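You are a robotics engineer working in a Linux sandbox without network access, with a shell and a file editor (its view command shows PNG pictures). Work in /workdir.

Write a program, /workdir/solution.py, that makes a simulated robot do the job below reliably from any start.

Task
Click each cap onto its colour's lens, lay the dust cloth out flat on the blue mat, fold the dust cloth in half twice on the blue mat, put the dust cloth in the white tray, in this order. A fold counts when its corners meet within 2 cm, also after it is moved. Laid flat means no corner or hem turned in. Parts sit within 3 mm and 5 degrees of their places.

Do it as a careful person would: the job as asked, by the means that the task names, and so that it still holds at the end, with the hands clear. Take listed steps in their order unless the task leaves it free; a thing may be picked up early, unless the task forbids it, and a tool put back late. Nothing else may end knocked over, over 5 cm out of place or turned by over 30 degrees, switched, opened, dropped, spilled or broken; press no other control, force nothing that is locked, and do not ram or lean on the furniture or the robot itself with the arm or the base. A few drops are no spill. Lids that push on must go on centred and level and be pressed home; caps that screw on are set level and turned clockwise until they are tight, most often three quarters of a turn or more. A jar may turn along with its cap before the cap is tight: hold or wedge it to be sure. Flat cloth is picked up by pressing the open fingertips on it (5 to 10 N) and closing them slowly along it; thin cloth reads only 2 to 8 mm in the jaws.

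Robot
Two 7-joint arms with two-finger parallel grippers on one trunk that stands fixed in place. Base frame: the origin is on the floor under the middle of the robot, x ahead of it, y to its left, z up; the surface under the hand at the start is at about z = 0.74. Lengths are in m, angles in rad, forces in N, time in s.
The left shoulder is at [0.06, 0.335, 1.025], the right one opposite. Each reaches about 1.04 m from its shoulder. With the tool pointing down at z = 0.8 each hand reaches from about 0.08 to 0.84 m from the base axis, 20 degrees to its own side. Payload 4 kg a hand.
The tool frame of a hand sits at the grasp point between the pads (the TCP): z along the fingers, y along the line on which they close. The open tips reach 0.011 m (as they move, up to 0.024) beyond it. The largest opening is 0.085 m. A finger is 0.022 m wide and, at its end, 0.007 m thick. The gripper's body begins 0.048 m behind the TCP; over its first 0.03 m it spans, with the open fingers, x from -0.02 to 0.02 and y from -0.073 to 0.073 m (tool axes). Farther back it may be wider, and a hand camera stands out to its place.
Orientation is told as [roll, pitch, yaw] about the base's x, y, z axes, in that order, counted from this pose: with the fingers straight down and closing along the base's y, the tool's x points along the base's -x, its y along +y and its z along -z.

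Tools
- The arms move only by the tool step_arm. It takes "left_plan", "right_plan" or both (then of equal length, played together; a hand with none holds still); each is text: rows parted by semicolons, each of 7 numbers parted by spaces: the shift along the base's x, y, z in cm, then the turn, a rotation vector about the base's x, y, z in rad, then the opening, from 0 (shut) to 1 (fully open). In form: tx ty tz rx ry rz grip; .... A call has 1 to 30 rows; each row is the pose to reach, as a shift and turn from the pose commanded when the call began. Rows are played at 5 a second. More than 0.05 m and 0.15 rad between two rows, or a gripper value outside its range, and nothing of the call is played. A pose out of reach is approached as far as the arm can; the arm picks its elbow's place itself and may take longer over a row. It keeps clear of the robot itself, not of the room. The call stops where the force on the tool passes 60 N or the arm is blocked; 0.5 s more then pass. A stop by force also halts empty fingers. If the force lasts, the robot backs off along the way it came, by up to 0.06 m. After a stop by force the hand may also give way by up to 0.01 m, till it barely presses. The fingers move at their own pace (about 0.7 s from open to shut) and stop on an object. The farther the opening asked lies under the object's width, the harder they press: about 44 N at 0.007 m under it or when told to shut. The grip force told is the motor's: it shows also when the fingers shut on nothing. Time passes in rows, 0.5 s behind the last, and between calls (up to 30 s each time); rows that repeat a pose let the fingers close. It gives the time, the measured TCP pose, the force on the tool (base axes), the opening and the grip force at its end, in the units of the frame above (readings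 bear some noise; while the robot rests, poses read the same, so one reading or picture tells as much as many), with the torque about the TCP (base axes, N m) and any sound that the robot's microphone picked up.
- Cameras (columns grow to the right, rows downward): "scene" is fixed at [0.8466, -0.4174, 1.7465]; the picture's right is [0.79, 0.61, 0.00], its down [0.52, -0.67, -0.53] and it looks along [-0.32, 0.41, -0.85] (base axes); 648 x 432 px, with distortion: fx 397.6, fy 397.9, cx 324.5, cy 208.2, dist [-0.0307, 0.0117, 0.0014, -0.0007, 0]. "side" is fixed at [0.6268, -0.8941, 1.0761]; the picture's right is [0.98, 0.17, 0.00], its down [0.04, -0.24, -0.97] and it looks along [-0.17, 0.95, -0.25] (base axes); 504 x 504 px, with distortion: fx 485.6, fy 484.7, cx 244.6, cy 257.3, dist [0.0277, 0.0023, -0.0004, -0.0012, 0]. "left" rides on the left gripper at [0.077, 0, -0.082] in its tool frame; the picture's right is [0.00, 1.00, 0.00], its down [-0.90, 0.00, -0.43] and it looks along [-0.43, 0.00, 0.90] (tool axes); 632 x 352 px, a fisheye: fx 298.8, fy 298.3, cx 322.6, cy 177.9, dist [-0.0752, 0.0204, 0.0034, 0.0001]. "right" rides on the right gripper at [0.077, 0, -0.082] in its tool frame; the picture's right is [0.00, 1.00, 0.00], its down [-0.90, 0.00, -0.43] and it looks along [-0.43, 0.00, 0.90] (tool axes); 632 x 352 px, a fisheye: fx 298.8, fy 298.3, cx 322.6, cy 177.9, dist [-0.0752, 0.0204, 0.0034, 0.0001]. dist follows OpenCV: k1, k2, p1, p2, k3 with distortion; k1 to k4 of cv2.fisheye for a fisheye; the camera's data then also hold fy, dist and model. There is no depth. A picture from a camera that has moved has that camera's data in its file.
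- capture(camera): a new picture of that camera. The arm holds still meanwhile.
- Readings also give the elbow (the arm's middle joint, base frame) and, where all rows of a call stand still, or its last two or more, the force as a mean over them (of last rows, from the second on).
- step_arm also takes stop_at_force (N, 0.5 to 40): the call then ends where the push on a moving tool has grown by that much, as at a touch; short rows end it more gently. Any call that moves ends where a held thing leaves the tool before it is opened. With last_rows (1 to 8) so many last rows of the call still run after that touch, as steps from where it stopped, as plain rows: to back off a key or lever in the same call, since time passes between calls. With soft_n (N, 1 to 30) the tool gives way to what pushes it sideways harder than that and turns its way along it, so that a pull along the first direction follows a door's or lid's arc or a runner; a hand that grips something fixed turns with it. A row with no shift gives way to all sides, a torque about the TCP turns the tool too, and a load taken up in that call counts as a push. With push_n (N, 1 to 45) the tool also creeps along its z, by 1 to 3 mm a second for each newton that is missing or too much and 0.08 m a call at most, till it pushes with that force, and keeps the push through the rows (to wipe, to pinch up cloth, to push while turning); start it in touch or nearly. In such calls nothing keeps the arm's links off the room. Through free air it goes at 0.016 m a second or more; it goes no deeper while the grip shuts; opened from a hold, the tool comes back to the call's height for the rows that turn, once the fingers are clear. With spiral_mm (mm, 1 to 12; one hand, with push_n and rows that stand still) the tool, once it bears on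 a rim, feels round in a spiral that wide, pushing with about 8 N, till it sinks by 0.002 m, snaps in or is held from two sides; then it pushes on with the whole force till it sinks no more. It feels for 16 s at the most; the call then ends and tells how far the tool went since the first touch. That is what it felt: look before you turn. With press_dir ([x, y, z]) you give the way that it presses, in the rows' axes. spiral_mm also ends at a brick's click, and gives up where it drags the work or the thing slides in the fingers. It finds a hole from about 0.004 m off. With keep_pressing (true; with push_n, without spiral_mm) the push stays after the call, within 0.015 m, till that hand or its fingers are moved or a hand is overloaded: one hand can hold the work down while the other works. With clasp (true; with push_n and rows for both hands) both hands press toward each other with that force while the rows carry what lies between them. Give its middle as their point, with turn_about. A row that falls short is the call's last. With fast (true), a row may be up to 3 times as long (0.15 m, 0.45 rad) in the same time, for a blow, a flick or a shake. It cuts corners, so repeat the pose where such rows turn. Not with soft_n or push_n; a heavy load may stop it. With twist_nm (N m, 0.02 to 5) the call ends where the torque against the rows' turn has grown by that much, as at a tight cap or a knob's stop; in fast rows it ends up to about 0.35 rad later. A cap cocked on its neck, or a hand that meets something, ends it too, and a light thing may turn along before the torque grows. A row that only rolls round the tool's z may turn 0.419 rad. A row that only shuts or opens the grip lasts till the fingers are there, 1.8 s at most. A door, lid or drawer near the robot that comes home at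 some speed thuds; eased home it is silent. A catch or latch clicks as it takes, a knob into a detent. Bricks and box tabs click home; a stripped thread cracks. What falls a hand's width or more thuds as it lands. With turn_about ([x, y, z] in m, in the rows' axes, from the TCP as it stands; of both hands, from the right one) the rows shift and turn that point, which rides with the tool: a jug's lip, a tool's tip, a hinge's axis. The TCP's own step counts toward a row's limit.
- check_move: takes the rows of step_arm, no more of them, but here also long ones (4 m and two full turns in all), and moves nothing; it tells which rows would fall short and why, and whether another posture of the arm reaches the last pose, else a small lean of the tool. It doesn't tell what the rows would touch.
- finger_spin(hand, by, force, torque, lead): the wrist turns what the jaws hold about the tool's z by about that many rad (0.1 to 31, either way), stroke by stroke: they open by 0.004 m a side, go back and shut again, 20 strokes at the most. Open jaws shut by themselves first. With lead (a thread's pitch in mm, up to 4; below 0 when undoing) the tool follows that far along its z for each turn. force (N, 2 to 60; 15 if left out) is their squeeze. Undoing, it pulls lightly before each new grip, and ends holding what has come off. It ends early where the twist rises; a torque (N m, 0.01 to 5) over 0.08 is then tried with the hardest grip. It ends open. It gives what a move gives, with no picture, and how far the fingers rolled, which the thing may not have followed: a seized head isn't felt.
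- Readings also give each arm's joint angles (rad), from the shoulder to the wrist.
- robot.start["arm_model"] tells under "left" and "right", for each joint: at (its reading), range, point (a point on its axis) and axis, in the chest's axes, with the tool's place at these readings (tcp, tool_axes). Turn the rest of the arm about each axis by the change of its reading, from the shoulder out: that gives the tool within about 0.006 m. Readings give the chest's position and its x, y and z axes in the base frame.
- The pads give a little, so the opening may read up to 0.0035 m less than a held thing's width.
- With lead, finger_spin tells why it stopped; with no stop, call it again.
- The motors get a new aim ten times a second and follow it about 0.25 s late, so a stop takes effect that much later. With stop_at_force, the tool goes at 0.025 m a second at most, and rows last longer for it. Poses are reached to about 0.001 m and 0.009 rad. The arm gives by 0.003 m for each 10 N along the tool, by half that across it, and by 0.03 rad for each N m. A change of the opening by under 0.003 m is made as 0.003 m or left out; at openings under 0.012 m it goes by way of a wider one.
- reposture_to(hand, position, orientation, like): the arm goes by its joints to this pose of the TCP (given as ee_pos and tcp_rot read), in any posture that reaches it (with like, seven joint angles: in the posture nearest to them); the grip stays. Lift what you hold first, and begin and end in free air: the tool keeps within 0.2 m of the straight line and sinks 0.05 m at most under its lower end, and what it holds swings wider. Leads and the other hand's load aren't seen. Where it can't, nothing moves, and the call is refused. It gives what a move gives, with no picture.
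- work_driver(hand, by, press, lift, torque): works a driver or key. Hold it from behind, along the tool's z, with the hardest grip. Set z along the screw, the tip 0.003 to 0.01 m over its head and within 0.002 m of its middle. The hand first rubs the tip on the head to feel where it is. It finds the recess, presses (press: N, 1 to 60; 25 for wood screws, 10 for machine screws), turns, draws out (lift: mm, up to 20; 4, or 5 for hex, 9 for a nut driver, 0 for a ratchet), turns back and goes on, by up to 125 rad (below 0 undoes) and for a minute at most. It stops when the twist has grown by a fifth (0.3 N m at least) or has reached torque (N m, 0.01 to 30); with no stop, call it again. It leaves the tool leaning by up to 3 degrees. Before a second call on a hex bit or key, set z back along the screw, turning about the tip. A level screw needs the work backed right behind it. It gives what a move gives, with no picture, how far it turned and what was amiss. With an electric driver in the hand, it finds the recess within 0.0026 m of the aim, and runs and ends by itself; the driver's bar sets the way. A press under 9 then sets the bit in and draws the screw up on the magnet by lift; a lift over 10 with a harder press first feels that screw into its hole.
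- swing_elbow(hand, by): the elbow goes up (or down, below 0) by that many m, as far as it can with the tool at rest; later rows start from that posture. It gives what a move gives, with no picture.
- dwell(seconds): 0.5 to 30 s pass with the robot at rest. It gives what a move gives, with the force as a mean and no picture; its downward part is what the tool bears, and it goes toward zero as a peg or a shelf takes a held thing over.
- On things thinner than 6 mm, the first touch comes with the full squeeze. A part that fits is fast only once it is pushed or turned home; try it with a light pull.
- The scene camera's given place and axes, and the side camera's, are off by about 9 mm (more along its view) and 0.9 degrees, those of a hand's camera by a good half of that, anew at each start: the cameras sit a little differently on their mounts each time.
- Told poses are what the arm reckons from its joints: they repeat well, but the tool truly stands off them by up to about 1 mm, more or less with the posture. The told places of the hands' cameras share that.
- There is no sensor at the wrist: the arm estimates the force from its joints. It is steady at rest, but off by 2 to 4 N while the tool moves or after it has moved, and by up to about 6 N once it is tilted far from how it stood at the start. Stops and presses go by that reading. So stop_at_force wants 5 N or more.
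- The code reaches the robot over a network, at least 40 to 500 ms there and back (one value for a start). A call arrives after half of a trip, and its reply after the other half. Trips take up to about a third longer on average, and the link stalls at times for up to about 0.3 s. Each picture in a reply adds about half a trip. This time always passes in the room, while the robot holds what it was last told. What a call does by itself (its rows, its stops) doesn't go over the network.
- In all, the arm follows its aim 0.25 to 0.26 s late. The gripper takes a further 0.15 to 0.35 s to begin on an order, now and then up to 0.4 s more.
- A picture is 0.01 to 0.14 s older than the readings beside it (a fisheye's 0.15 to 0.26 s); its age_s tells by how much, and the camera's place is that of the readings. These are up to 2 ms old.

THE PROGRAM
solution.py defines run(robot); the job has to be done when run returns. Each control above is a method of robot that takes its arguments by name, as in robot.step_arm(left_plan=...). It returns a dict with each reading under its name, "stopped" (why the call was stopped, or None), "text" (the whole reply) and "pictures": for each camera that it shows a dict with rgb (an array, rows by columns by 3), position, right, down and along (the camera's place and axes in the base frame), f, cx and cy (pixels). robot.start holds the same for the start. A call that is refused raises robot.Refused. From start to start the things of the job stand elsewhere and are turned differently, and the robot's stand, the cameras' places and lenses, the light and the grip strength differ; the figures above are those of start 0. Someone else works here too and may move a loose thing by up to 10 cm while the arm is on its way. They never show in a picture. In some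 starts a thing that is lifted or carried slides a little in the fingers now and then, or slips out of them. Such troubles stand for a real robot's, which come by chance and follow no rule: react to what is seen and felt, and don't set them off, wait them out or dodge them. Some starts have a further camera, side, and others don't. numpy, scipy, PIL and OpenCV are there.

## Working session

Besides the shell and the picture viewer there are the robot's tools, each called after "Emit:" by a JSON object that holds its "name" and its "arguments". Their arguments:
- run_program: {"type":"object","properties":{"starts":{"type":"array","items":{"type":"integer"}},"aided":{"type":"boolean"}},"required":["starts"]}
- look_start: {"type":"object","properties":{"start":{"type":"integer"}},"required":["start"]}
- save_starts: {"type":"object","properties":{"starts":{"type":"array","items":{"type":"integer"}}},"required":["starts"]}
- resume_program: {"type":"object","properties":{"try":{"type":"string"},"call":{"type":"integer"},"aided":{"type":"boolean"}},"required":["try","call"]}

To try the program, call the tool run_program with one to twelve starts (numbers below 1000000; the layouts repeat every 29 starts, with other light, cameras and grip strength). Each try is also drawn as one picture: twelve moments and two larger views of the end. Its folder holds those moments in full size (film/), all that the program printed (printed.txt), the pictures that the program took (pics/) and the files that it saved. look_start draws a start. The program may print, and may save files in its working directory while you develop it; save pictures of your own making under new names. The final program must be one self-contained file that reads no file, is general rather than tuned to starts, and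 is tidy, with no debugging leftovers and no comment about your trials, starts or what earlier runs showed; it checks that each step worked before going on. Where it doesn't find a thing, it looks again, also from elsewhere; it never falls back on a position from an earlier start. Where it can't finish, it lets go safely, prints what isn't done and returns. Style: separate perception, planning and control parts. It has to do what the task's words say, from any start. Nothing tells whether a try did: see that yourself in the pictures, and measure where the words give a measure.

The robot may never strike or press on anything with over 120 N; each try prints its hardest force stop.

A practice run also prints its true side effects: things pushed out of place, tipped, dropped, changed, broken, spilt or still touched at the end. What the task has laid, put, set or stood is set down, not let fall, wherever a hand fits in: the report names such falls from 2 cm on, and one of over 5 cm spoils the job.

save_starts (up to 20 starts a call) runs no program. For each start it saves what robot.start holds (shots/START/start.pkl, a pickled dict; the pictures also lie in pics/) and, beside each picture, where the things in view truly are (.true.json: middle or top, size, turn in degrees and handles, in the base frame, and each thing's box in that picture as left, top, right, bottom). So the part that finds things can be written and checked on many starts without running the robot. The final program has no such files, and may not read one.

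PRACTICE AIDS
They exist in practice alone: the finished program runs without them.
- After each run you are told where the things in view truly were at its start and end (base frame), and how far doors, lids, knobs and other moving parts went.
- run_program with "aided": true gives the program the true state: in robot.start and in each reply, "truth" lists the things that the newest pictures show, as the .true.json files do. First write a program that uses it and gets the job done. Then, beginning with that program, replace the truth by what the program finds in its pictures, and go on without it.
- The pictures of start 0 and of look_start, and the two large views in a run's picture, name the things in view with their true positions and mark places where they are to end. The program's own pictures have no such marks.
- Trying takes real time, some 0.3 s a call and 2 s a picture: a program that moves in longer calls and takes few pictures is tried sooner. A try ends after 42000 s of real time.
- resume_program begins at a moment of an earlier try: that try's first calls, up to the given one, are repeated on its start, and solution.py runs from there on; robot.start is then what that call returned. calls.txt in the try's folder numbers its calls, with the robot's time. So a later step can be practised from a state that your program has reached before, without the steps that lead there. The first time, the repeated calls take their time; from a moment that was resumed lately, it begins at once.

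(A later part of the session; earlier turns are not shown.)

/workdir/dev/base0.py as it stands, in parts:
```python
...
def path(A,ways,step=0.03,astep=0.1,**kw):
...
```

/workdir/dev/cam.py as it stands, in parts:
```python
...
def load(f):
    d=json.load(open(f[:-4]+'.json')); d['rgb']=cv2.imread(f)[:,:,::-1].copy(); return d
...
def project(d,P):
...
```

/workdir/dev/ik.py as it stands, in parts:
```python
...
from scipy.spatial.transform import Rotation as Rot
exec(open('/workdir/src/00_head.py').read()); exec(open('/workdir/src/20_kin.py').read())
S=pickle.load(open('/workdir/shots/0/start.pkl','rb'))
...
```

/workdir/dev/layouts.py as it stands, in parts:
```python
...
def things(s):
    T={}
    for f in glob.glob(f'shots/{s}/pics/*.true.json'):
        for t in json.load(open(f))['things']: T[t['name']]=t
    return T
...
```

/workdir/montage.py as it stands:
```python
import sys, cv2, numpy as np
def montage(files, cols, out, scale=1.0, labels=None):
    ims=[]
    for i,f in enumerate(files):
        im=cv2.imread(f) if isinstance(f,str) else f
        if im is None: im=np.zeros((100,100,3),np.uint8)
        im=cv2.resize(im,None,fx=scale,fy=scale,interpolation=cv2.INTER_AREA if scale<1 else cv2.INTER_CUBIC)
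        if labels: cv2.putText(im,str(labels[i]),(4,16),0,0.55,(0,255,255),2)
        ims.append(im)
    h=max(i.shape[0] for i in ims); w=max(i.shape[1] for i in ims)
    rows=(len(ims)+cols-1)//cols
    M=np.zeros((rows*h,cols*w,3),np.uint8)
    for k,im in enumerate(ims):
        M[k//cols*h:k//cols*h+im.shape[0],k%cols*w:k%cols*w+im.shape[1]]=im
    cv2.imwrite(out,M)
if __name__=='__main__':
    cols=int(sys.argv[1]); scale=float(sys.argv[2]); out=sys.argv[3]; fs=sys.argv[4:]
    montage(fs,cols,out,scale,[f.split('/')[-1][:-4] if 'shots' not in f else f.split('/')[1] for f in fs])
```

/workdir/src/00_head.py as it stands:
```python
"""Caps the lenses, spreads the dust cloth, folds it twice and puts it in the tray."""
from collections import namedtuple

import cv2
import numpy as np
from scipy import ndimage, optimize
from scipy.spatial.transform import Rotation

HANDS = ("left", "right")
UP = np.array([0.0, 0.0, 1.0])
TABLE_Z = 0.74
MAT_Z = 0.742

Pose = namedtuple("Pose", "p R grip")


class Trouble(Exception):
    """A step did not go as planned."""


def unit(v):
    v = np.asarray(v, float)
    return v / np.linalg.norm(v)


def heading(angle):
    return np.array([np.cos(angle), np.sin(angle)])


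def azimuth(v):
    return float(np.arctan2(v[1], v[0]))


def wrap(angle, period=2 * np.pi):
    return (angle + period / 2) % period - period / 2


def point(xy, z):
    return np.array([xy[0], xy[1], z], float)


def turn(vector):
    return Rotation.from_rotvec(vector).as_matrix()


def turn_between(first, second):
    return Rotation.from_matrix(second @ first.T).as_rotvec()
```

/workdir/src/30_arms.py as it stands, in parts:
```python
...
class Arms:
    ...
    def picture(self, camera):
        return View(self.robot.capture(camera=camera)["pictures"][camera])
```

View /workdir/v/m1.png

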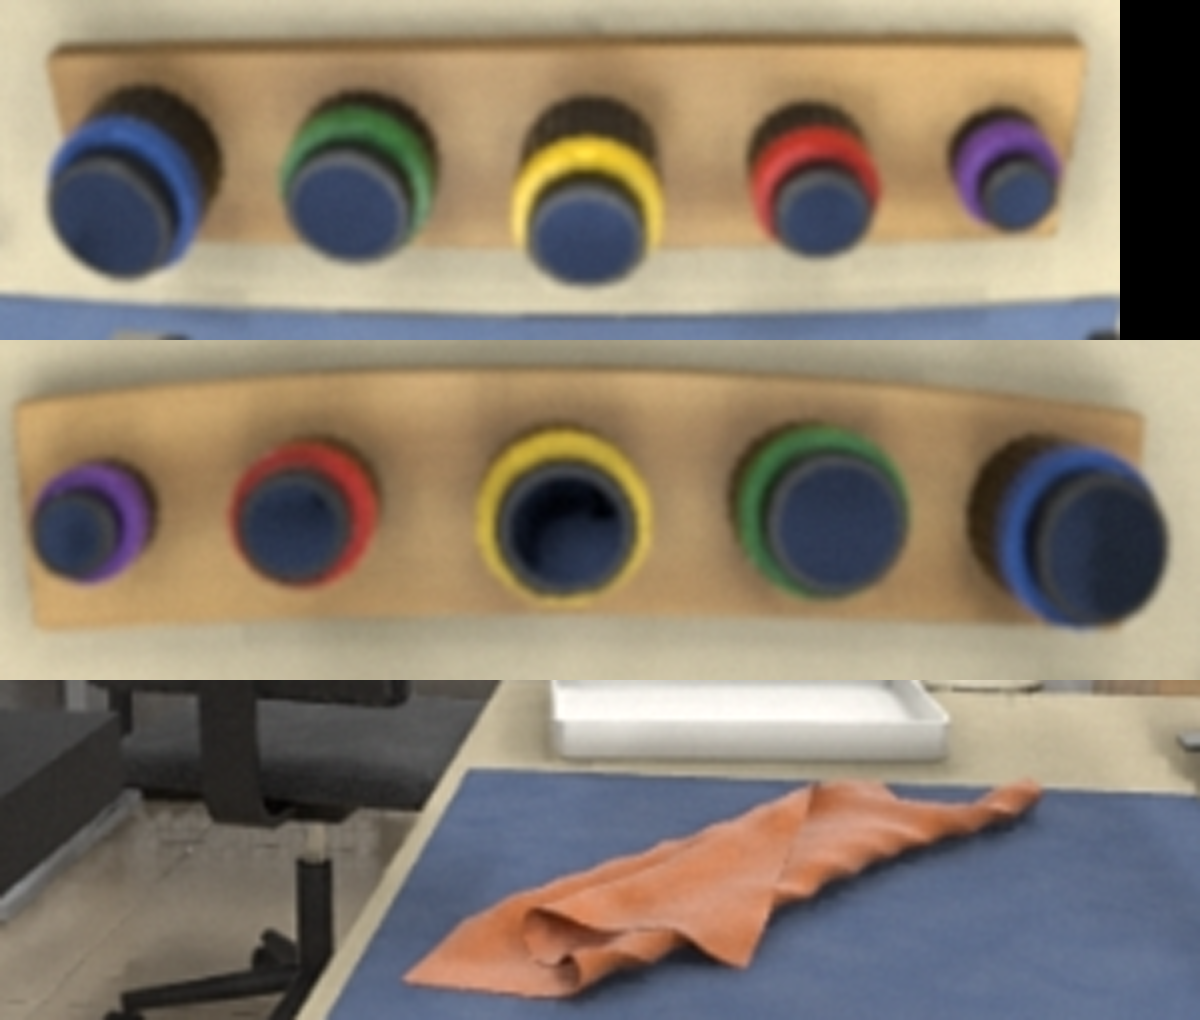

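```bash
cd /workdir && cat > dev/colors.py <<'E'
import sys; sys.path.insert(0,'dev')
from cam import *; from layouts import things
import glob
def hsv(c): 
    h=cv2.cvtColor(np.float32([[c]])/255,cv2.COLOR_RGB2HSV)[0,0]; return '%3d %.2f %.2f'%tuple(h)
for s in range(0,40,2):
    T=things(s); yc=T['blue mat']['top'][1]
    d=load(f'shots/{s}/pics/000_right.png'); out=[]
    pts=[T[c+' lens cap']['centre'][:2]+[0.752] for c in ('purple','red','yellow','green','blue')]+[[0.5,yc-0.22,0.742],[0.65,yc-0.258,0.74],[0.59,yc-0.32,0.745]]
    for p in pts:
        u,v=project(d,p).round().astype(int)
        out.append(hsv(np.median(d['rgb'][v-1:v+2,u-1:u+2].reshape(-1,3),0)) if 2<u<630 and 2<v<350 else ' '*13)
    print('%2d'%s,' | '.join(out))
E
python3 dev/colors.py; python3 montage.py 4 0.5 v/m1.png $(for s in 1 3 5 7 8 9 10 11 12 13 14 15 20 25 30 35; do echo shots/$s/pics/000_right.png; done)
```

```text
 0 267 0.53 0.61 |   1 0.67 0.85 |  52 0.64 1.00 | 125 0.53 0.54 | 219 0.56 0.78 | 218 0.31 0.59 |  45 0.18 0.73 |  34 0.42 0.61
 2 265 0.45 0.61 |   2 0.71 0.70 |  55 0.59 0.95 | 127 0.53 0.55 | 219 0.64 0.81 | 218 0.36 0.59 | 202 0.05 0.60 |  32 0.38 0.47
 4 264 0.50 0.70 | 359 0.68 0.86 |  58 0.60 1.00 | 129 0.52 0.59 | 221 0.60 0.85 | 220 0.37 0.64 | 226 0.29 0.58 |  30 0.34 0.67
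 6 270 0.49 0.59 |   2 0.74 0.75 |  49 0.56 1.00 | 122 0.54 0.51 | 220 0.52 0.76 | 220 0.29 0.57 |  41 0.23 0.74 |  31 0.45 0.65
 8 283 0.35 0.45 |   3 0.72 0.75 |  49 0.70 0.91 |  59 0.10 0.12 | 218 0.65 0.60 | 217 0.28 0.48 |  39 0.70 0.13 |  34 0.51 0.54
10 269 0.44 0.82 |   1 0.58 1.00 |  59 0.48 1.00 | 122 0.51 0.67 | 218 0.64 0.84 | 218 0.31 0.69 |  42 0.19 0.90 |  33 0.39 0.75
12 273 0.52 0.55 |   2 0.75 0.72 |  48 0.64 0.93 | 121 0.52 0.49 | 221 0.58 0.64 | 225 0.30 0.50 |  33 0.16 0.60 |  30 0.42 0.51
14 272 0.53 0.51 |   2 0.70 0.69 |  47 0.67 0.93 | 121 0.53 0.45 | 220 0.54 0.63 | 218 0.29 0.47 |  38 0.25 0.64 |  32 0.46 0.55
16 270 0.44 0.74 |   0 0.49 1.00 |  59 0.43 1.00 | 125 0.50 0.68 | 218 0.62 0.96 | 218 0.32 0.76 |  44 0.08 0.84 |  32 0.40 0.74
18 270 0.53 0.65 |   1 0.64 0.93 |  57 0.61 1.00 | 123 0.52 0.58 | 219 0.66 0.73 | 217 0.29 0.62 |  44 0.21 0.79 |  33 0.44 0.73
20 266 0.53 0.55 |   0 0.67 0.70 |  51 0.65 0.89 | 125 0.54 0.48 | 219 0.55 0.74 | 219 0.33 0.53 |  50 0.16 0.64 |  35 0.42 0.59
22 278 0.44 0.51 |   2 0.72 0.77 |  49 0.68 1.00 | 121 0.51 0.52 | 220 0.62 0.66 | 220 0.26 0.55 |  40 0.23 0.67 |  32 0.47 0.61
24 284 0.28 0.59 |   2 0.74 0.79 |  51 0.61 0.97 | 123 0.51 0.56 | 220 0.63 0.75 | 220 0.32 0.58 | 234 0.07 0.53 |  30 0.40 0.54
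26 271 0.51 0.68 |   2 0.72 0.89 |  59 0.44 1.00 | 120 0.39 0.74 | 218 0.60 0.84 | 215 0.28 0.64 |  45 0.21 0.86 |  35 0.44 0.71
28 268 0.52 0.67 |   1 0.70 0.85 |  59 0.55 1.00 | 124 0.51 0.57 | 219 0.58 0.87 | 218 0.32 0.63 |  43 0.19 0.78 |  33 0.43 0.67
30 271 0.48 0.56 |   2 0.72 0.73 |  48 0.74 0.96 | 121 0.51 0.50 | 219 0.60 0.69 | 218 0.27 0.52 |  41 0.24 0.66 |  32 0.46 0.63
32 270 0.53 0.62 |   1 0.70 0.80 |  50 0.75 0.96 | 123 0.54 0.55 | 220 0.59 0.77 | 219 0.31 0.58 |  44 0.21 0.72 |  32 0.45 0.64
34 270 0.55 0.56 |   2 0.75 0.73 |  49 0.69 0.93 | 123 0.54 0.48 | 220 0.63 0.71 | 221 0.31 0.53 |  37 0.19 0.67 |  31 0.45 0.52
36 273 0.48 0.58 |   2 0.73 0.80 |  57 0.48 0.92 | 124 0.54 0.55 | 218 0.62 0.78 | 217 0.34 0.58 | 217 0.32 0.55 |  33 0.42 0.53
38 263 0.32 0.69 |   2 0.73 0.79 |  52 0.71 0.95 | 126 0.53 0.57 | 218 0.62 0.76 | 216 0.32 0.58 |  50 0.17 0.71 |  36 0.41 0.64
```

View /workdir/v/m1.png

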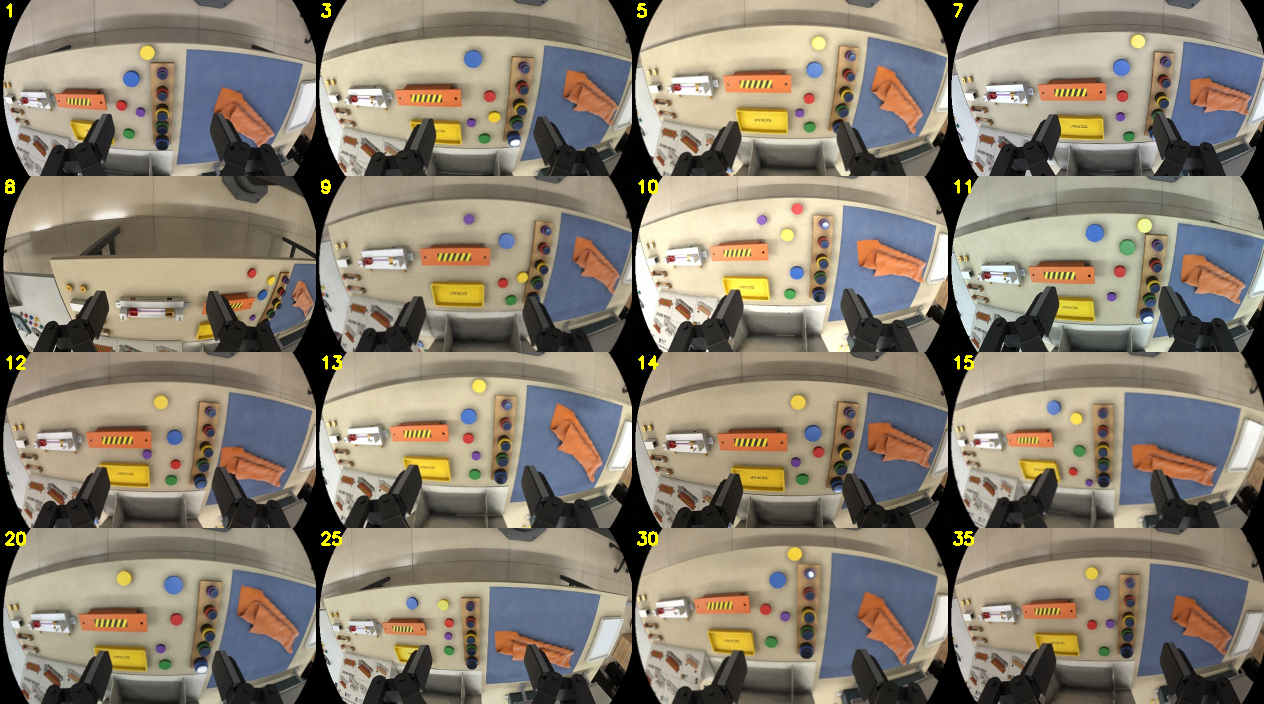

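```bash
cd /workdir && cat > src/10_see.py <<'E'

# ---------------------------------------------------------------------------
# Perception: cameras
# ---------------------------------------------------------------------------

# Hue range in degrees, least saturation and least brightness.
PAINTS = {
    "purple": (250, 305, 0.25, 0.2),
    "red": (345, 372, 0.42, 0.25),
    "yellow": (43, 72, 0.38, 0.4),
    "green": (95, 165, 0.3, 0.2),
    "blue": (205, 235, 0.42, 0.3),
    "mat": (195, 245, 0.14, 0.15),
    "cloth": (-10, 29, 0.3, 0.2),
}
CAP_COLOURS = ("purple", "red", "yellow", "green", "blue")


class View:
    """A picture and its camera, whose told place is corrected by a mount (shift and turn)."""

    def __init__(self, picture, mount):
        self.rgb = np.ascontiguousarray(picture["rgb"])
        self.hsv = cv2.cvtColor(cv2.GaussianBlur(self.rgb.astype(np.float32) / 255, (0, 0), 0.6), cv2.COLOR_RGB2HSV)
        self.mount = mount
        self.told_place = np.array(picture["position"], float)
        self.told_axes = Rotation.from_matrix(np.array([picture[k] for k in ("right", "down", "along")]).T).as_matrix()
        self.focal = np.array([picture["f"], picture.get("fy", picture["f"])])
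        self.middle = np.array([picture["cx"], picture["cy"]])
        self.matrix = np.array([[self.focal[0], 0, self.middle[0]], [0, self.focal[1], self.middle[1]], [0, 0, 1]])
        self.fisheye = picture.get("model") == "fisheye"
        self.dist = np.array(picture.get("dist", [0] * 5), float)

    def frame(self, mount=None):
        mount = self.mount if mount is None else mount
        return self.told_place + self.told_axes @ mount[:3], self.told_axes @ turn(mount[3:])

    def bearings(self, pixels):
        """Unit rays through pixels, in the camera's own axes."""
        undistort = cv2.fisheye.undistortPoints if self.fisheye else cv2.undistortPoints
        flat = undistort(np.asarray(pixels, float).reshape(-1, 1, 2), self.matrix, self.dist).reshape(-1, 2)
        rays = np.column_stack([flat, np.ones(len(flat))])
        return rays / np.linalg.norm(rays, axis=1, keepdims=True)

    def on_level(self, bearings, z, mount=None):
        """Where rays meet the level z."""
        place, axes = self.frame(mount)
        rays = bearings @ axes.T
        return place[:2] + rays[:, :2] * ((z - place[2]) / np.minimum(rays[:, 2:], -0.02))

    def project(self, points):
        place, axes = self.frame()
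        x, y, z = np.moveaxis((np.asarray(points, float) - place) @ axes, -1, 0)
        k = self.dist
        if self.fisheye:
            radius = np.maximum(np.hypot(x, y), 1e-9)
            angle = np.minimum(np.arctan2(radius, z), 1.5)
            scale = angle * np.polyval([*k[::-1], 1], angle ** 2) / radius
            x, y = x * scale, y * scale
        else:
            x, y = x / np.maximum(z, 1e-3), y / np.maximum(z, 1e-3)
            r2 = x * x + y * y
            scale = np.polyval([k[4], k[1], k[0], 1], r2)
            x, y = (x * scale + 2 * k[2] * x * y + k[3] * (r2 + 2 * x * x),
                    y * scale + 2 * k[3] * x * y + k[2] * (r2 + 2 * y * y))
        return np.stack([x, y], -1) * self.focal + self.middle

    def paint(self, name):
        """The pixels of a named colour."""
        low, high, saturation, brightness = PAINTS[name]
        hue = (self.hsv[..., 0] - low) % 360
        return (hue <= high - low) & (self.hsv[..., 1] >= saturation) & (self.hsv[..., 2] >= brightness)


def border(mask):
    """The points between the pixels of a mask and their neighbours outside it."""
    rows, columns = np.nonzero(mask[:, 1:] != mask[:, :-1])
    across = np.column_stack([columns + 0.5, rows])
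    rows, columns = np.nonzero(mask[1:] != mask[:-1])
    return np.vstack([across, np.column_stack([columns, rows + 0.5])])

E
cat > dev/lib.py <<'E'
import sys,glob,json,pickle; sys.path.insert(0,'/workdir/dev'); sys.path.insert(0,'/workdir')
from cam import load; from layouts import things; from montage import montage
for _f in sorted(glob.glob('/workdir/src/[0-8]*.py')): exec(compile(open(_f).read(),_f,'exec'))
E
cat > dev/masks.py <<'E'
from lib import *
ims=[]
col={'purple':(255,0,160),'red':(0,0,255),'yellow':(0,255,255),'green':(0,255,0),'blue':(255,128,0)}
for s in sys.argv[1:]:
  for f in sorted(glob.glob(f'runs/040_start{s}/pics/*right.png'))[1:3]:
    v=View(load(f),np.zeros(6)); yc=things(s)['blue mat']['top'][1]
    uv=v.project([[0.47,yc-0.305,0.78],[0.8,yc-0.305,0.78]]); lo=np.maximum(uv.min(0)-35,0).astype(int); hi=(uv.max(0)+35).astype(int)
    im=cv2.resize(v.rgb[lo[1]:hi[1],lo[0]:hi[0],::-1],None,fx=3,fy=3,interpolation=cv2.INTER_CUBIC)
    for c in col:
        for p in ((border(v.paint(c))-lo+0.5)*3).astype(int):
            if 0<=p[0]<im.shape[1] and 0<=p[1]<im.shape[0]: im[p[1],p[0]]=(255,255,255)
    if im.shape[0]>im.shape[1]: im=np.ascontiguousarray(np.rot90(im))
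    ims.append(im[:300,:1000])
montage(ims,2,'v/m1.png')
E
python3 dev/masks.py 0 8 10 11
```

```text
(no output)
```

View /workdir/v/m1.png

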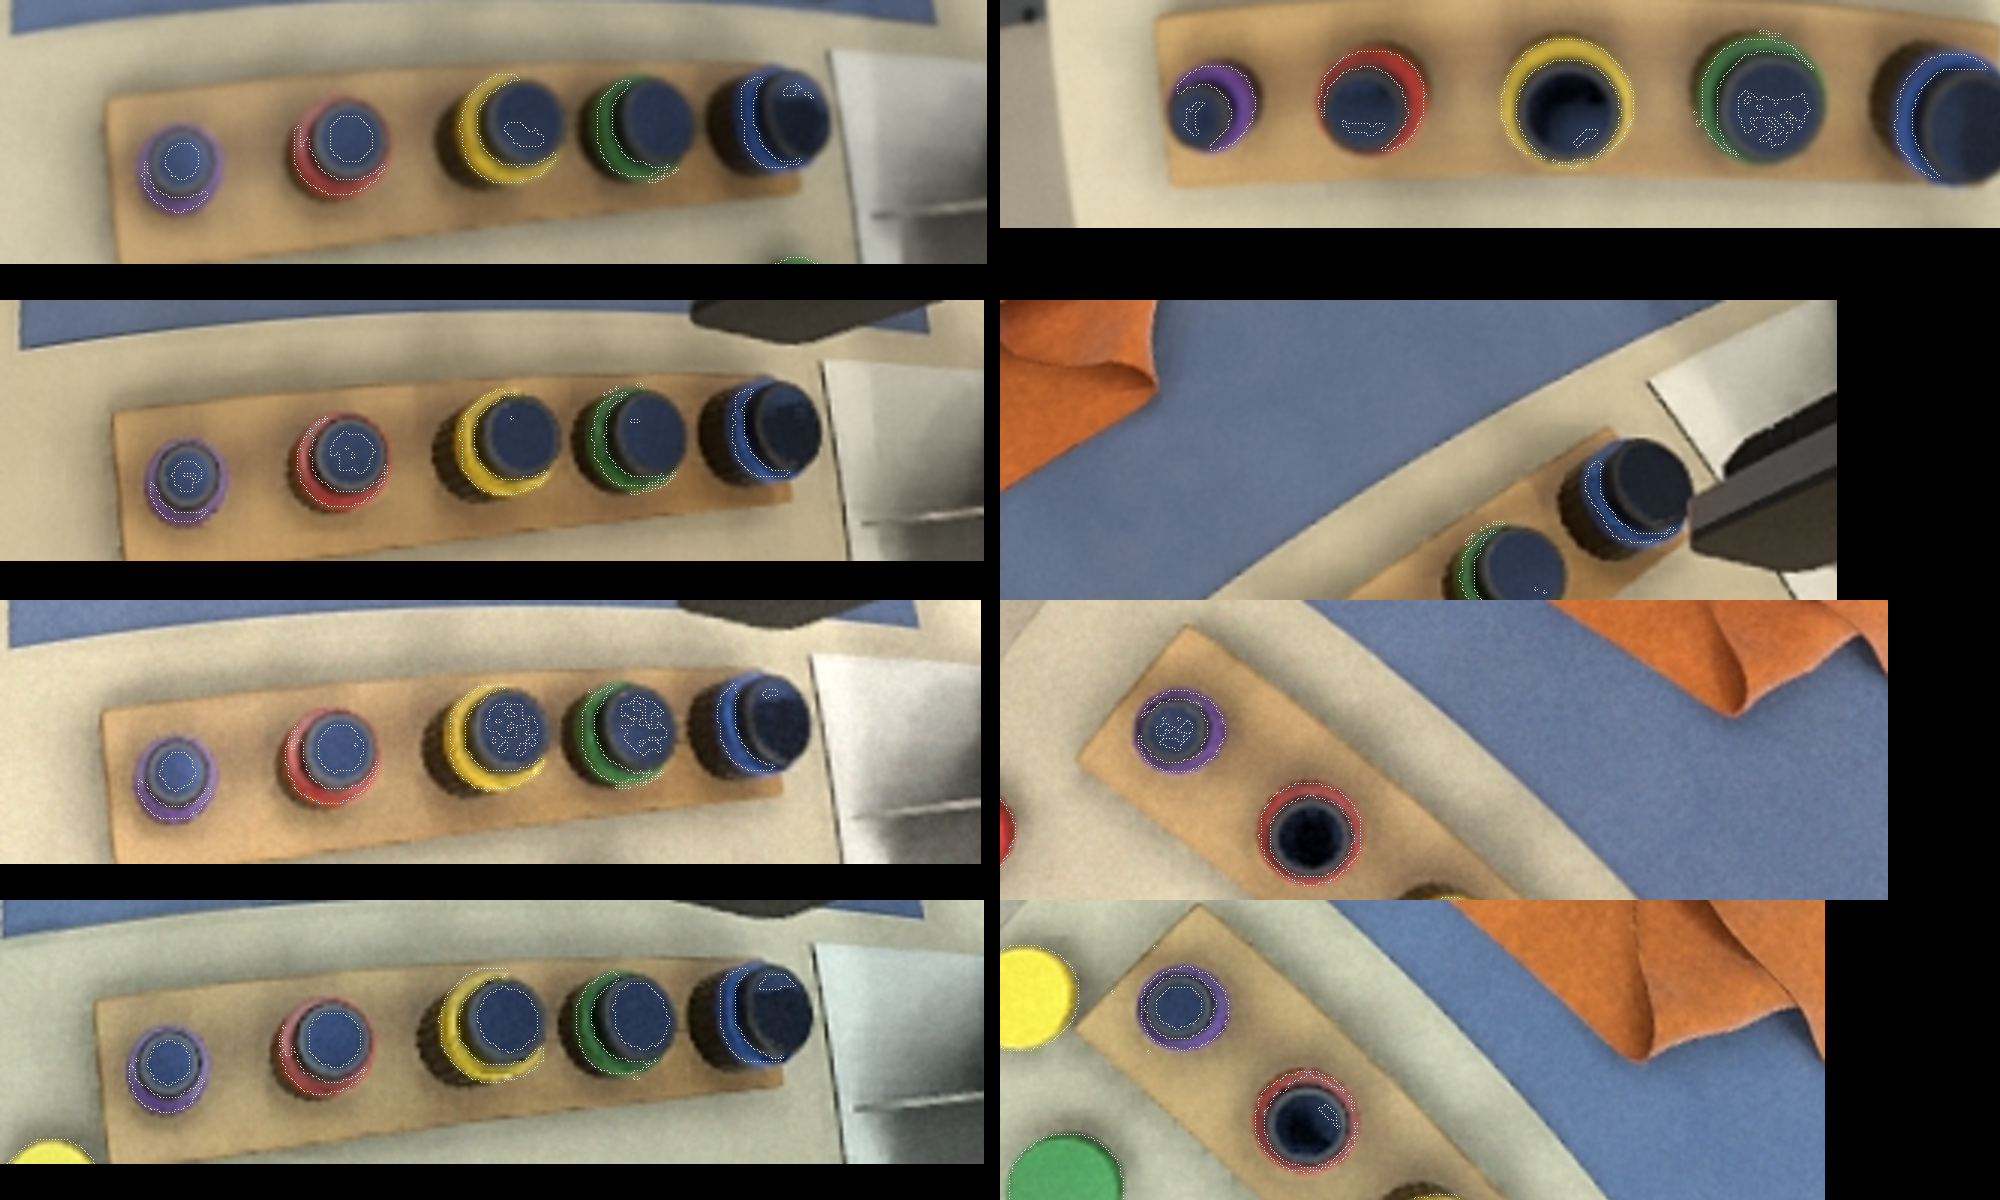

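```bash
cd /workdir && cat > src/12_table.py <<'E'

class Chart:
    """A square grid over a part of the table: rows along x, columns along y."""

    def __init__(self, low, high, cell):
        self.low, self.cell = np.array(low, float), cell
        self.xy = np.stack(np.meshgrid(*(np.arange(a, b, cell) for a, b in zip(low, high)), indexing="ij"), -1)

    def draw(self, view, image, z):
        """An image of a view as it would look from straight above, were all of it at the level z."""
        pixels = view.project(np.dstack([self.xy, np.full(self.xy.shape[:2], z)])).astype(np.float32)
        return cv2.remap(image.astype(np.float32), pixels[..., 0], pixels[..., 1], cv2.INTER_LINEAR)

    def place(self, cells):
        return self.low + self.cell * np.asarray(cells, float)

    def read(self, image, xy):
        cells = np.moveaxis((np.asarray(xy, float) - self.low) / self.cell, -1, 0)
        return ndimage.map_coordinates(image.astype(np.float32), cells.reshape(2, -1), order=1).reshape(cells.shape[1:])


def grown(mask, pixels):
    size = 2 * abs(pixels) + 1
    change = cv2.dilate if pixels > 0 else cv2.erode
    return change(mask.astype(np.uint8), cv2.getStructuringElement(cv2.MORPH_ELLIPSE, (size, size))) > 0


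def patches(mask, least=1):
    """The connected parts of a mask, the largest first."""
    count, labels, stats, _ = cv2.connectedComponentsWithStats(mask.astype(np.uint8))
    sizes = stats[1:, cv2.CC_STAT_AREA]
    return [labels == k + 1 for k in np.argsort(-sizes) if sizes[k] >= least]


def within(mask, pixels):
    columns, rows = np.round(pixels).astype(int).T
    return mask[rows.clip(0, mask.shape[0] - 1), columns.clip(0, mask.shape[1] - 1)]


# ---------------------------------------------------------------------------
# Perception: the mat and the cameras' mounts
# ---------------------------------------------------------------------------

class Rectangle(namedtuple("Rectangle", "x y yaw length width")):
    @property
    def middle(self):
        return np.array([self.x, self.y])

    @property
    def axes(self):
        return np.array([heading(self.yaw), heading(self.yaw + np.pi / 2)])

    @property
    def corners(self):
        signs = np.array([[-1, -1], [1, -1], [1, 1], [-1, 1]])
        return self.middle + (signs * [self.length / 2, self.width / 2]) @ self.axes

    def outside(self, xy):
        """How far points lie outside it; below 0 inside."""
        return (np.abs((xy - self.middle) @ self.axes.T) - [self.length / 2, self.width / 2]).max(-1)

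    @classmethod
    def around(cls, xy):
        """The smallest one round some points, with its length along the side nearest to x."""
        middle, size, degrees = cv2.minAreaRect(np.float32(xy) * 1000)
        quarters = round(degrees / 90)
        length, width = size[::-1] if quarters % 2 else size
        return cls(middle[0] / 1000, middle[1] / 1000, np.radians(degrees - 90 * quarters), length / 1000, width / 1000)


def rough_mat(views):
    """The largest area of the mat's colour that the views show on the table."""
    chart = Chart((0.3, -0.9), (1.1, 0.9), 0.005)
    seen = np.max([chart.draw(view, grown(view.paint("mat"), -1), MAT_Z) for view in views], 0) > 0.5
    found = patches(grown(grown(seen, -3), 3), 2000)
    if not found:
        raise Trouble("the blue mat is not in sight")
    return Rectangle.around(chart.xy[found[0]])


def mat_border(view, mat):
    """Rays to where the mat meets the bare table."""
    smooth = cv2.GaussianBlur(view.rgb.astype(np.float32), (0, 0), 0.8)
    pixels = border(smooth[..., 2] > 1.06 * smooth[..., 0])
    pixels = pixels[within(grown(grown(view.paint("mat"), -2), 5) & grown(grown(view.paint("table"), -1), 4), pixels)]
    rays = view.bearings(pixels)
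    xy = view.on_level(rays, MAT_Z)
    place = view.frame()[0]
    steep = np.linalg.norm(xy - place[:2], axis=1) < 1.6 * (place[2] - MAT_Z)
    return rays[steep & (np.abs(mat.outside(xy)) < 0.03)][::2]


def calibrate(views, mat):
    """Fits one camera's mount so that all its views agree on the mat; gives the mat."""
    borders = [mat_border(view, mat) for view in views]

    def errors(guess):
        mount, shape = guess[:6], Rectangle(*guess[6:])
        gaps = [np.minimum(*(shape.outside(view.on_level(rays, z, mount)) for z in (TABLE_Z, MAT_Z)))
                for view, rays in zip(views, borders)]
        return np.concatenate([*gaps, 0.3 * mount[:3], 0.15 * mount[3:], 0.02 * (guess[6:] - mat)])

    guess = np.concatenate([views[0].mount, mat])
    for tolerance, loss in ((0.003, "soft_l1"), (0.001, "cauchy")):
        guess = optimize.least_squares(errors, guess, loss=loss, f_scale=tolerance).x
    views[0].mount[:] = guess[:6]
    DEBUG.update(cal=np.median(np.abs(errors(guess))), n=[len(b) for b in borders])  # DEV
    return Rectangle(*guess[6:])

E
cat > src/14_caps.py <<'E'

# ---------------------------------------------------------------------------
# Perception: caps and lenses
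# ---------------------------------------------------------------------------

CAP_HEIGHT = 0.012
Cap = namedtuple("Cap", "xy radius")


def off_cylinder(view, rays, xy, radius, bottom, top):
    """How far rays pass outside an upright cylinder; below 0 where they hit it."""
    first, last = view.on_level(rays, top), view.on_level(rays, bottom)
    way = last - first
    share = (((xy - first) * way).sum(1) / np.maximum((way * way).sum(1), 1e-12)).clip(0, 1)
    return np.linalg.norm(first + share[:, None] * way - xy, axis=1) - radius


def find_caps(view, colour, bottom=TABLE_Z):
    """The round, cap-sized things of a colour that lie on a level, the roundest first."""
    found = []
    for patch in patches(view.paint(colour), 60):
        rays = view.bearings(border(ndimage.binary_fill_holes(patch)))
        outline = view.on_level(rays, bottom + CAP_HEIGHT)
        if not 0.02 < np.ptp(outline, axis=0).max() < 0.075:
            continue
        fit = optimize.least_squares(
            lambda g: off_cylinder(view, rays, g[:2], g[2], bottom, bottom + CAP_HEIGHT),
            [*outline.mean(0), 0.018], loss="cauchy", f_scale=0.0007)
        cap = Cap(fit.x[:2], fit.x[2])
        disc = view.project(np.column_stack([cap.xy + 0.6 * cap.radius * heading(np.arange(12) * np.pi / 6).T,
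                                             np.full(12, bottom + CAP_HEIGHT)]))
        roundness = np.mean(np.abs(fit.fun) < 0.0012)
        if 0.011 < cap.radius < 0.028 and roundness > 0.7 and within(patch, disc).mean() > 0.9:
            found.append((-roundness, len(found), cap))
    return [cap for _, _, cap in sorted(found)]

E
python3 - <<'E'
import re
s=open('/workdir/src/10_see.py').read()
s=s.replace('''    "cloth": (-10''','''    "table": (15, 130, 0.03, 0.42),
    "cloth": (-10''')
open('/workdir/src/10_see.py','w').write(s)
s=open('/workdir/src/00_head.py').read()
s=s.replace('''Pose = namedtuple''','''DEBUG = {}  # DEV
Pose = namedtuple''')
open('/workdir/src/00_head.py','w').write(s)
E
cat > dev/t_cal.py <<'E'
from lib import *
np.set_printoptions(precision=1,suppress=True,linewidth=200)
for s in range(12):
    T=things(s); D=f'runs/040_start{s}/pics/'; M={h:np.zeros(6) for h in ('left','right','scene')}
    V={h:[View(load(f),M[h]) for f in sorted(glob.glob(D+f'*{h}.png'))] for h in M}
    mat=rough_mat(V['scene']); mt=T['blue mat']['top']
    for h in ('left','right'):
        m=calibrate(V[h],mat)
        print(s,h[0],'mount',M[h][:3]*1000,np.degrees(M[h][3:]),'mat',(np.array(m)-[mt[0],mt[1],0,0.46,0.5])*1000,'res %.2f'%(DEBUG['cal']*1000),DEBUG['n'])
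    E=[]
    for v in V['right']:
        for c in CAP_COLOURS:
            t=T[c+' lens cap']
            for cap in find_caps(v,c): E.append([*(cap.xy-t['centre'][:2]),cap.radius-t['size'][0]/2])
    E=np.array(E)*1000; ok=np.abs(E).max(1)<8
    print('     caps',ok.sum(),'false',(~ok).sum(),'mean',E[ok].mean(0),'sd',E[ok].std(0),'max',np.abs(E[ok]).max(0))
E
python3 dev/t_cal.py
```

```text
0 l mount [-2.3  2.6 10.4] [-0.3 -0.1 -0.1] mat [-1.2  0.1 -0.6 -3.5 -4. ] res 0.37 [630, 384, 362, 252, 372]
0 r mount [-0.3 -1.7  7.7] [-0.2  0.2  0.1] mat [-0.7 -4.6  0.5 -4.3 -6.4] res 0.40 [346, 306, 282, 245, 382]
     caps 24 false 0 mean [ 0.3 -2.  -1.2] sd [0.4 0.4 1. ] max [1.  2.7 2.5]
1 l mount [-0.1  2.9  3.8] [-0.4  0.7 -0.5] mat [ 0.   4.2  6.6 -3.8 -6.6] res 0.37 [333, 350, 474, 455, 202]
1 r mount [-0.8  0.5 -5.2] [-0.2  0.2  0. ] mat [-2.7  1.3  2.1 -1.2 -1. ] res 0.35 [339, 292, 328, 327, 372]
     caps 25 false 0 mean [-1.3  1.2 -0.8] sd [0.4 0.4 0.8] max [2.1 1.8 1.6]
2 l mount [ -0.9  -4.2 -11.1] [-0.  -0.3 -0.5] mat [-0.3 -1.3  0.9 -0.9 -1.9] res 0.29 [316, 337, 451, 425, 359]
2 r mount [ 7.3  4.  -2. ] [-0.1  0.2 -0.6] mat [-1.7  4.3  6.3  4.1  3.4] res 0.37 [346, 241, 313, 313, 221]
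     caps 25 false 0 mean [ 0.1 -0.6 -0.7] sd [1.9 1.  0.8] max [4.2 2.7 1.8]
3 l mount [-24.7 -33.2 315.7] [-21.5  18.3  16.1] mat [  73.6   73.5 -289.7  -79.9 -234.9] res 1.96 [406, 363, 362, 354, 436]
3 r mount [-9.7 -0.7  9.4] [3.1 1.  4.6] mat [-27.9 -36.8 -55.1 -76.2   4. ] res 2.66 [202, 237, 74, 60, 272]/workdir/dev/t_cal.py:16: RuntimeWarning: Mean of empty slice.
  print('     caps',ok.sum(),'false',(~ok).sum(),'mean',E[ok].mean(0),'sd',E[ok].std(0),'max',np.abs(E[ok]).max(0))
numpy/_core/_methods.py:136: RuntimeWarning: invalid value encountered in divide
  ret = um.true_divide(
numpy/_core/_methods.py:222: RuntimeWarning: Degrees of freedom <= 0 for slice
  ret = _var(a, axis=axis, dtype=dtype, out=out, ddof=ddof,
numpy/_core/_methods.py:180: RuntimeWarning: invalid value encountered in divide
  arrmean = um.true_divide(arrmean, div, out=arrmean,
numpy/_core/_methods.py:211: RuntimeWarning: invalid value encountered in divide
  ret = um.true_divide(
Traceback (most recent call last):
  File "/workdir/dev/t_cal.py", line 16, in <module>
    print('     caps',ok.sum(),'false',(~ok).sum(),'mean',E[ok].mean(0),'sd',E[ok].std(0),'max',np.abs(E[ok]).max(0))
                                                                                                ~~~~~~~~~~~~~~~~~^^^
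ValueError: zero-size array to reduction operation maximum which has no identity
```

```bash
cd /workdir && cat > dev/t_res.py <<'E'
from lib import *
np.set_printoptions(precision=1,suppress=True,linewidth=200)
s=int(sys.argv[1]); h=sys.argv[2]
T=things(s); D=f'runs/040_start{s}/pics/'; M=np.zeros(6); mt=T['blue mat']['top']
V=[View(load(f),M) for f in sorted(glob.glob(D+f'*{h}.png'))]
m=calibrate(V,Rectangle(mt[0],mt[1],0,0.46,0.5)); ims=[]
for v in V:
    rays=mat_border(v,m); e=np.minimum(*(m.outside(v.on_level(rays,z)) for z in (0.74,0.742)))
    im=v.rgb[:,:,::-1].copy(); xy=v.on_level(rays,0.742); uv=v.project(np.c_[xy,np.full(len(xy),0.742)])
    for p,k in zip(uv.round().astype(int),e):
        t=np.clip(k/0.0015,-1,1); cv2.circle(im,tuple(p),2,(int(255*max(0,-t)),int(255*(1-abs(t))),int(255*max(0,t))),-1)
    ims.append(im)
S=View(load('runs/040_start3/pics/000_scene.png'),np.zeros(6)); im=S.rgb[:,:,::-1].copy(); im[S.paint('mat')]=(255,0,255); ims.append(im)
montage(ims,2,'v/m1.png')
E
python3 dev/t_res.py 0 left
```

```text
(no output)
```

View /workdir/v/m1.png

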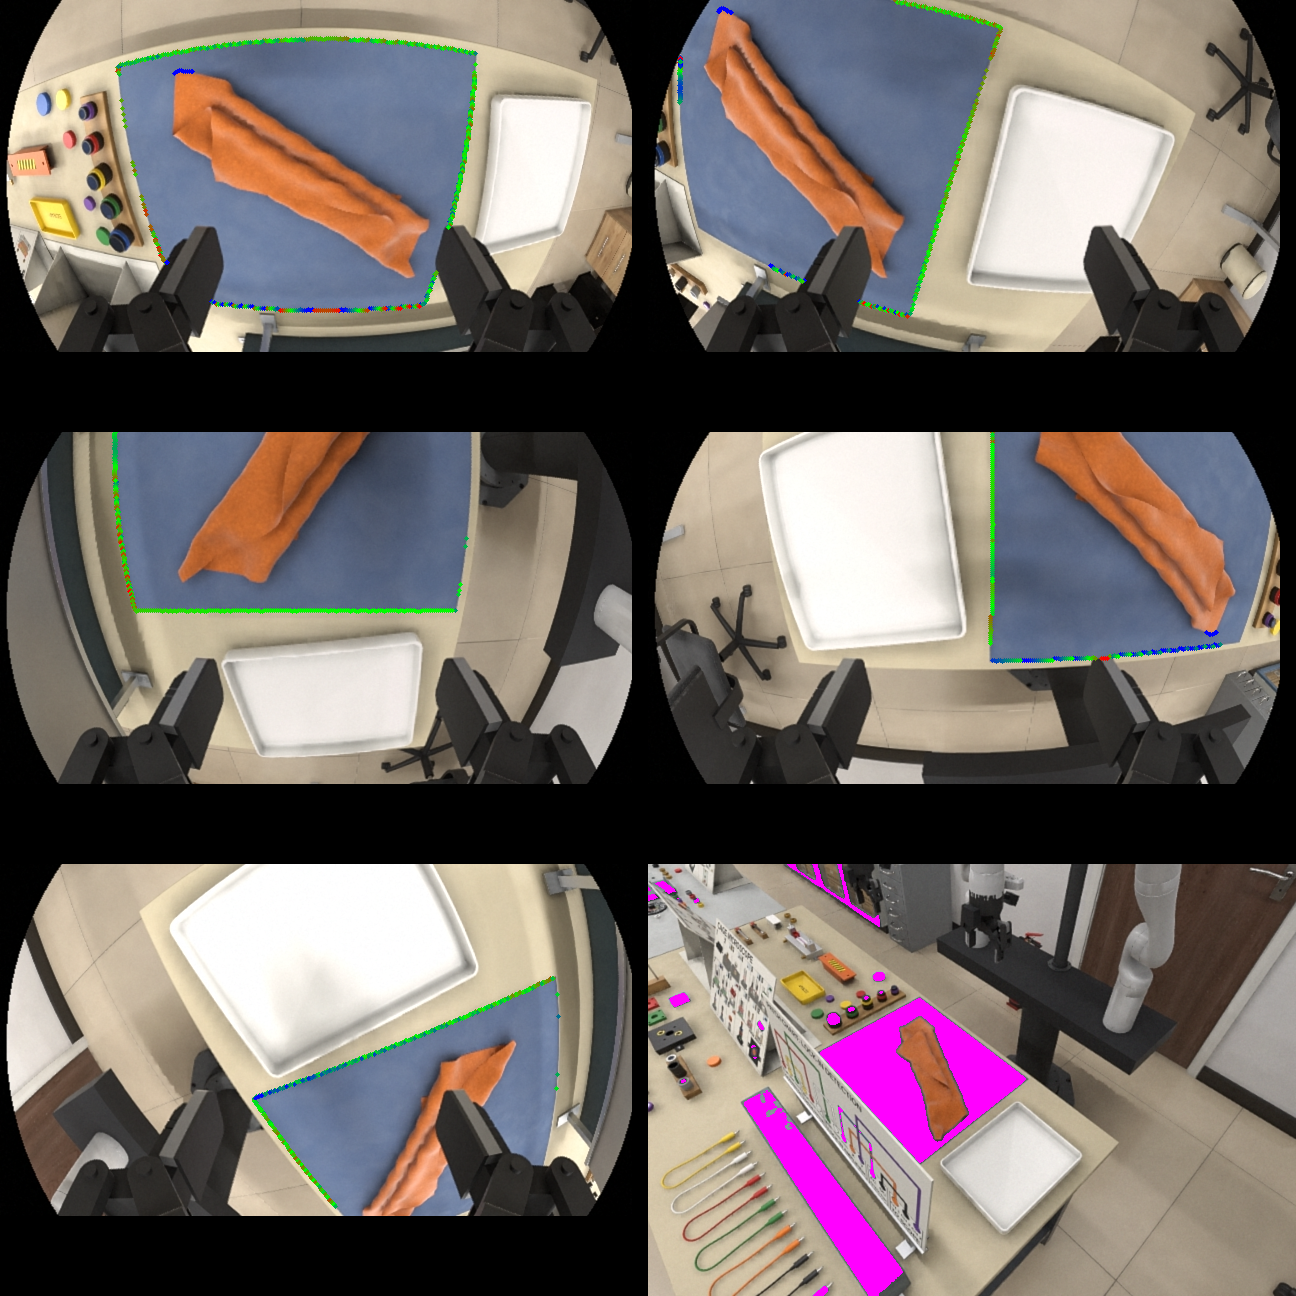

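```bash
cd /workdir && python3 - <<'E'
s=open('src/10_see.py').read()
a=s.index('# Hue range'); b=s.index('CAP_COLOURS')
s=s[:a]+'''# Hue range in degrees, least saturation, least brightness, and the RGB weights that bring it out.
PAINTS = {
    "purple": (250, 305, 0.22, 0.2, (0, -1, 1)),
    "red": (345, 372, 0.38, 0.25, (1, -1.3, 0.3)),
    "yellow": (43, 72, 0.36, 0.4, (0, 1, -1)),
    "green": (95, 165, 0.3, 0.2, (-1, 1, 0)),
    "blue": (205, 235, 0.44, 0.3, (-1, 0, 1)),
    "mat": (195, 245, 0.14, 0.15, (-1, 0, 1)),
    "table": (26, 130, 0.03, 0.42, (1, 0, -1)),
    "cloth": (-10, 27, 0.3, 0.2, (1, -0.6, -0.4)),
}
'''+s[b:]
a=s.index('    def paint(self')
s=s[:a]+'''    def paint(self, name):
        """The pixels of a named colour."""
        low, high, saturation, brightness, _ = PAINTS[name]
        hue = (self.hsv[..., 0] - low) % 360
        return (hue <= high - low) & (self.hsv[..., 1] >= saturation) & (self.hsv[..., 2] >= brightness)

    def edges(self, name):
        """The edges of a named colour, to a fraction of a pixel."""
        return edges(self.smooth @ np.float32(PAINTS[name][4]))


def edges(level, contrast=0.08):
    """Where an image passes the middle between its highs and lows nearby."""
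    window = np.ones((7, 7), np.uint8)
    high, low = cv2.dilate(level, window), cv2.erode(level, window)
    level = level - (high + low) / 2
    found = []
    for step in ((0, 1), (1, 0)):
        ahead = np.roll(level, np.negative(step), (0, 1))
        crossing = (level * ahead < 0) & (high - low > contrast) & (np.abs(level - ahead) > 0.1 * (high - low))
        rows, columns = np.nonzero(crossing[:-1, :-1])
        share = level[rows, columns] / (level[rows, columns] - ahead[rows, columns])
        found.append(np.column_stack([columns + share * step[1], rows + share * step[0]]))
    return np.vstack(found)

'''
s=s.replace('''        self.rgb = np.ascontiguousarray(picture["rgb"])
        self.hsv = cv2.cvtColor(cv2.GaussianBlur(self.rgb.astype(np.float32) / 255, (0, 0), 0.6), cv2.COLOR_RGB2HSV)
''','''        self.rgb = picture["rgb"]  # DEV
        self.smooth = cv2.GaussianBlur(np.float32(picture["rgb"]) / 255, (0, 0), 0.6)
        self.hsv = cv2.cvtColor(self.smooth, cv2.COLOR_RGB2HSV)
''')
open('src/10_see.py','w').write(s)
s=open('src/12_table.py').read()
a=s.index('    smooth = cv2.Gauss'); b=s.index('    rays = view.bearings(pixels)')
s=s[:a]+'''    pixels = view.edges("mat")
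    beside_table = grown(grown(view.paint("table"), -1), 4) & ~grown(grown(view.paint("cloth"), -1), 5)
    pixels = pixels[within(grown(grown(view.paint("mat"), -2), 5) & beside_table, pixels)]
'''+s[b:]
s=s.replace("1.6 * (place","1.4 * (place")
open('src/12_table.py','w').write(s)
s=open('src/14_caps.py').read()
s=s.replace('''    found = []
    for patch in patches(view.paint(colour), 60):
        rays = view.bearings(border(ndimage.binary_fill_holes(patch)))
        outline = view.on_level(rays, bottom + CAP_HEIGHT)
''','''    found = []
    pixels = view.edges(colour)
    for patch in patches(view.paint(colour), 60):
        rim = pixels[within(grown(patch, 3) & ~grown(patch, -4), pixels)]
        if len(rim) < 20:
            continue
        rays = view.bearings(rim)
        outline = view.on_level(rays, bottom + CAP_HEIGHT)
''')
open('src/14_caps.py','w').write(s)
E
sed -i "s/mat=rough_mat(V\['scene'\])/mat=rough_mat([V[k][0] for k in V])/" dev/t_cal.py; python3 dev/t_cal.py 2>&1 | tail -40
```

```text
0 l mount [-2.   2.8 10.6] [-0.2 -0.2 -0.1] mat [-1.3 -0.  -0.4 -2.8 -2.8] res 0.17 [497, 226, 340, 213, 305]
0 r mount [-0.5 -1.3  7.1] [-0.1  0.2  0.1] mat [-1.3 -1.   2.3 -3.   0.5] res 0.14 [239, 242, 257, 192, 283]
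     caps 23 false 0 mean [ 0.3 -2.2 -1.1] sd [0.6 0.5 0.4] max [1.7 3.  2.5]
1 l mount [-0.3  4.1  4.4] [-0.1  0.7 -0.3] mat [-1.3  3.3  2.2 -2.2 -4.1] res 0.14 [268, 215, 360, 322, 275]
1 r mount [-0.7  1.1 -5.5] [-0.1  0.2 -0.1] mat [-3.3 -0.3  3.3 -1.4 -4.7] res 0.15 [229, 262, 293, 294, 292]
     caps 25 false 2 mean [-1.3  1.  -0.9] sd [0.6 0.5 0.3] max [2.4 1.8 1.4]
2 l mount [ -0.9  -4.2 -10.7] [-0.  -0.3 -0.4] mat [-0.7 -1.3  0.7 -1.1 -1.2] res 0.09 [276, 187, 439, 361, 305]
2 r mount [ 7.3  3.9 -2. ] [-0.2  0.2 -0.5] mat [-1.2  1.3  5.4  3.2 -3. ] res 0.12 [247, 208, 280, 279, 236]
     caps 24 false 3 mean [ 0.1 -0.9 -0.8] sd [1.9 1.  0.5] max [4.4 2.5 2.2]
3 l mount [ 4.9 -4.1  6.5] [-0.1  0.3 -0.3] mat [-1.3  0.5 -3.8 -2.3 -2.4] res 0.16 [400, 223, 420, 414, 389]
3 r mount [ 21.8 -39.3 302.7] [-25.2   0.8  35.3] mat [  99.  -143.9 -594.8 -376.7   23.9] res 0.70 [151, 186, 109, 98, 219]
Traceback (most recent call last):
  File "/workdir/dev/t_cal.py", line 15, in <module>
    E=np.array(E)*1000; ok=np.abs(E).max(1)<8
                           ~~~~~~~~~~~~~^^^
numpy.exceptions.AxisError: axis 1 is out of bounds for array of dimension 1
```

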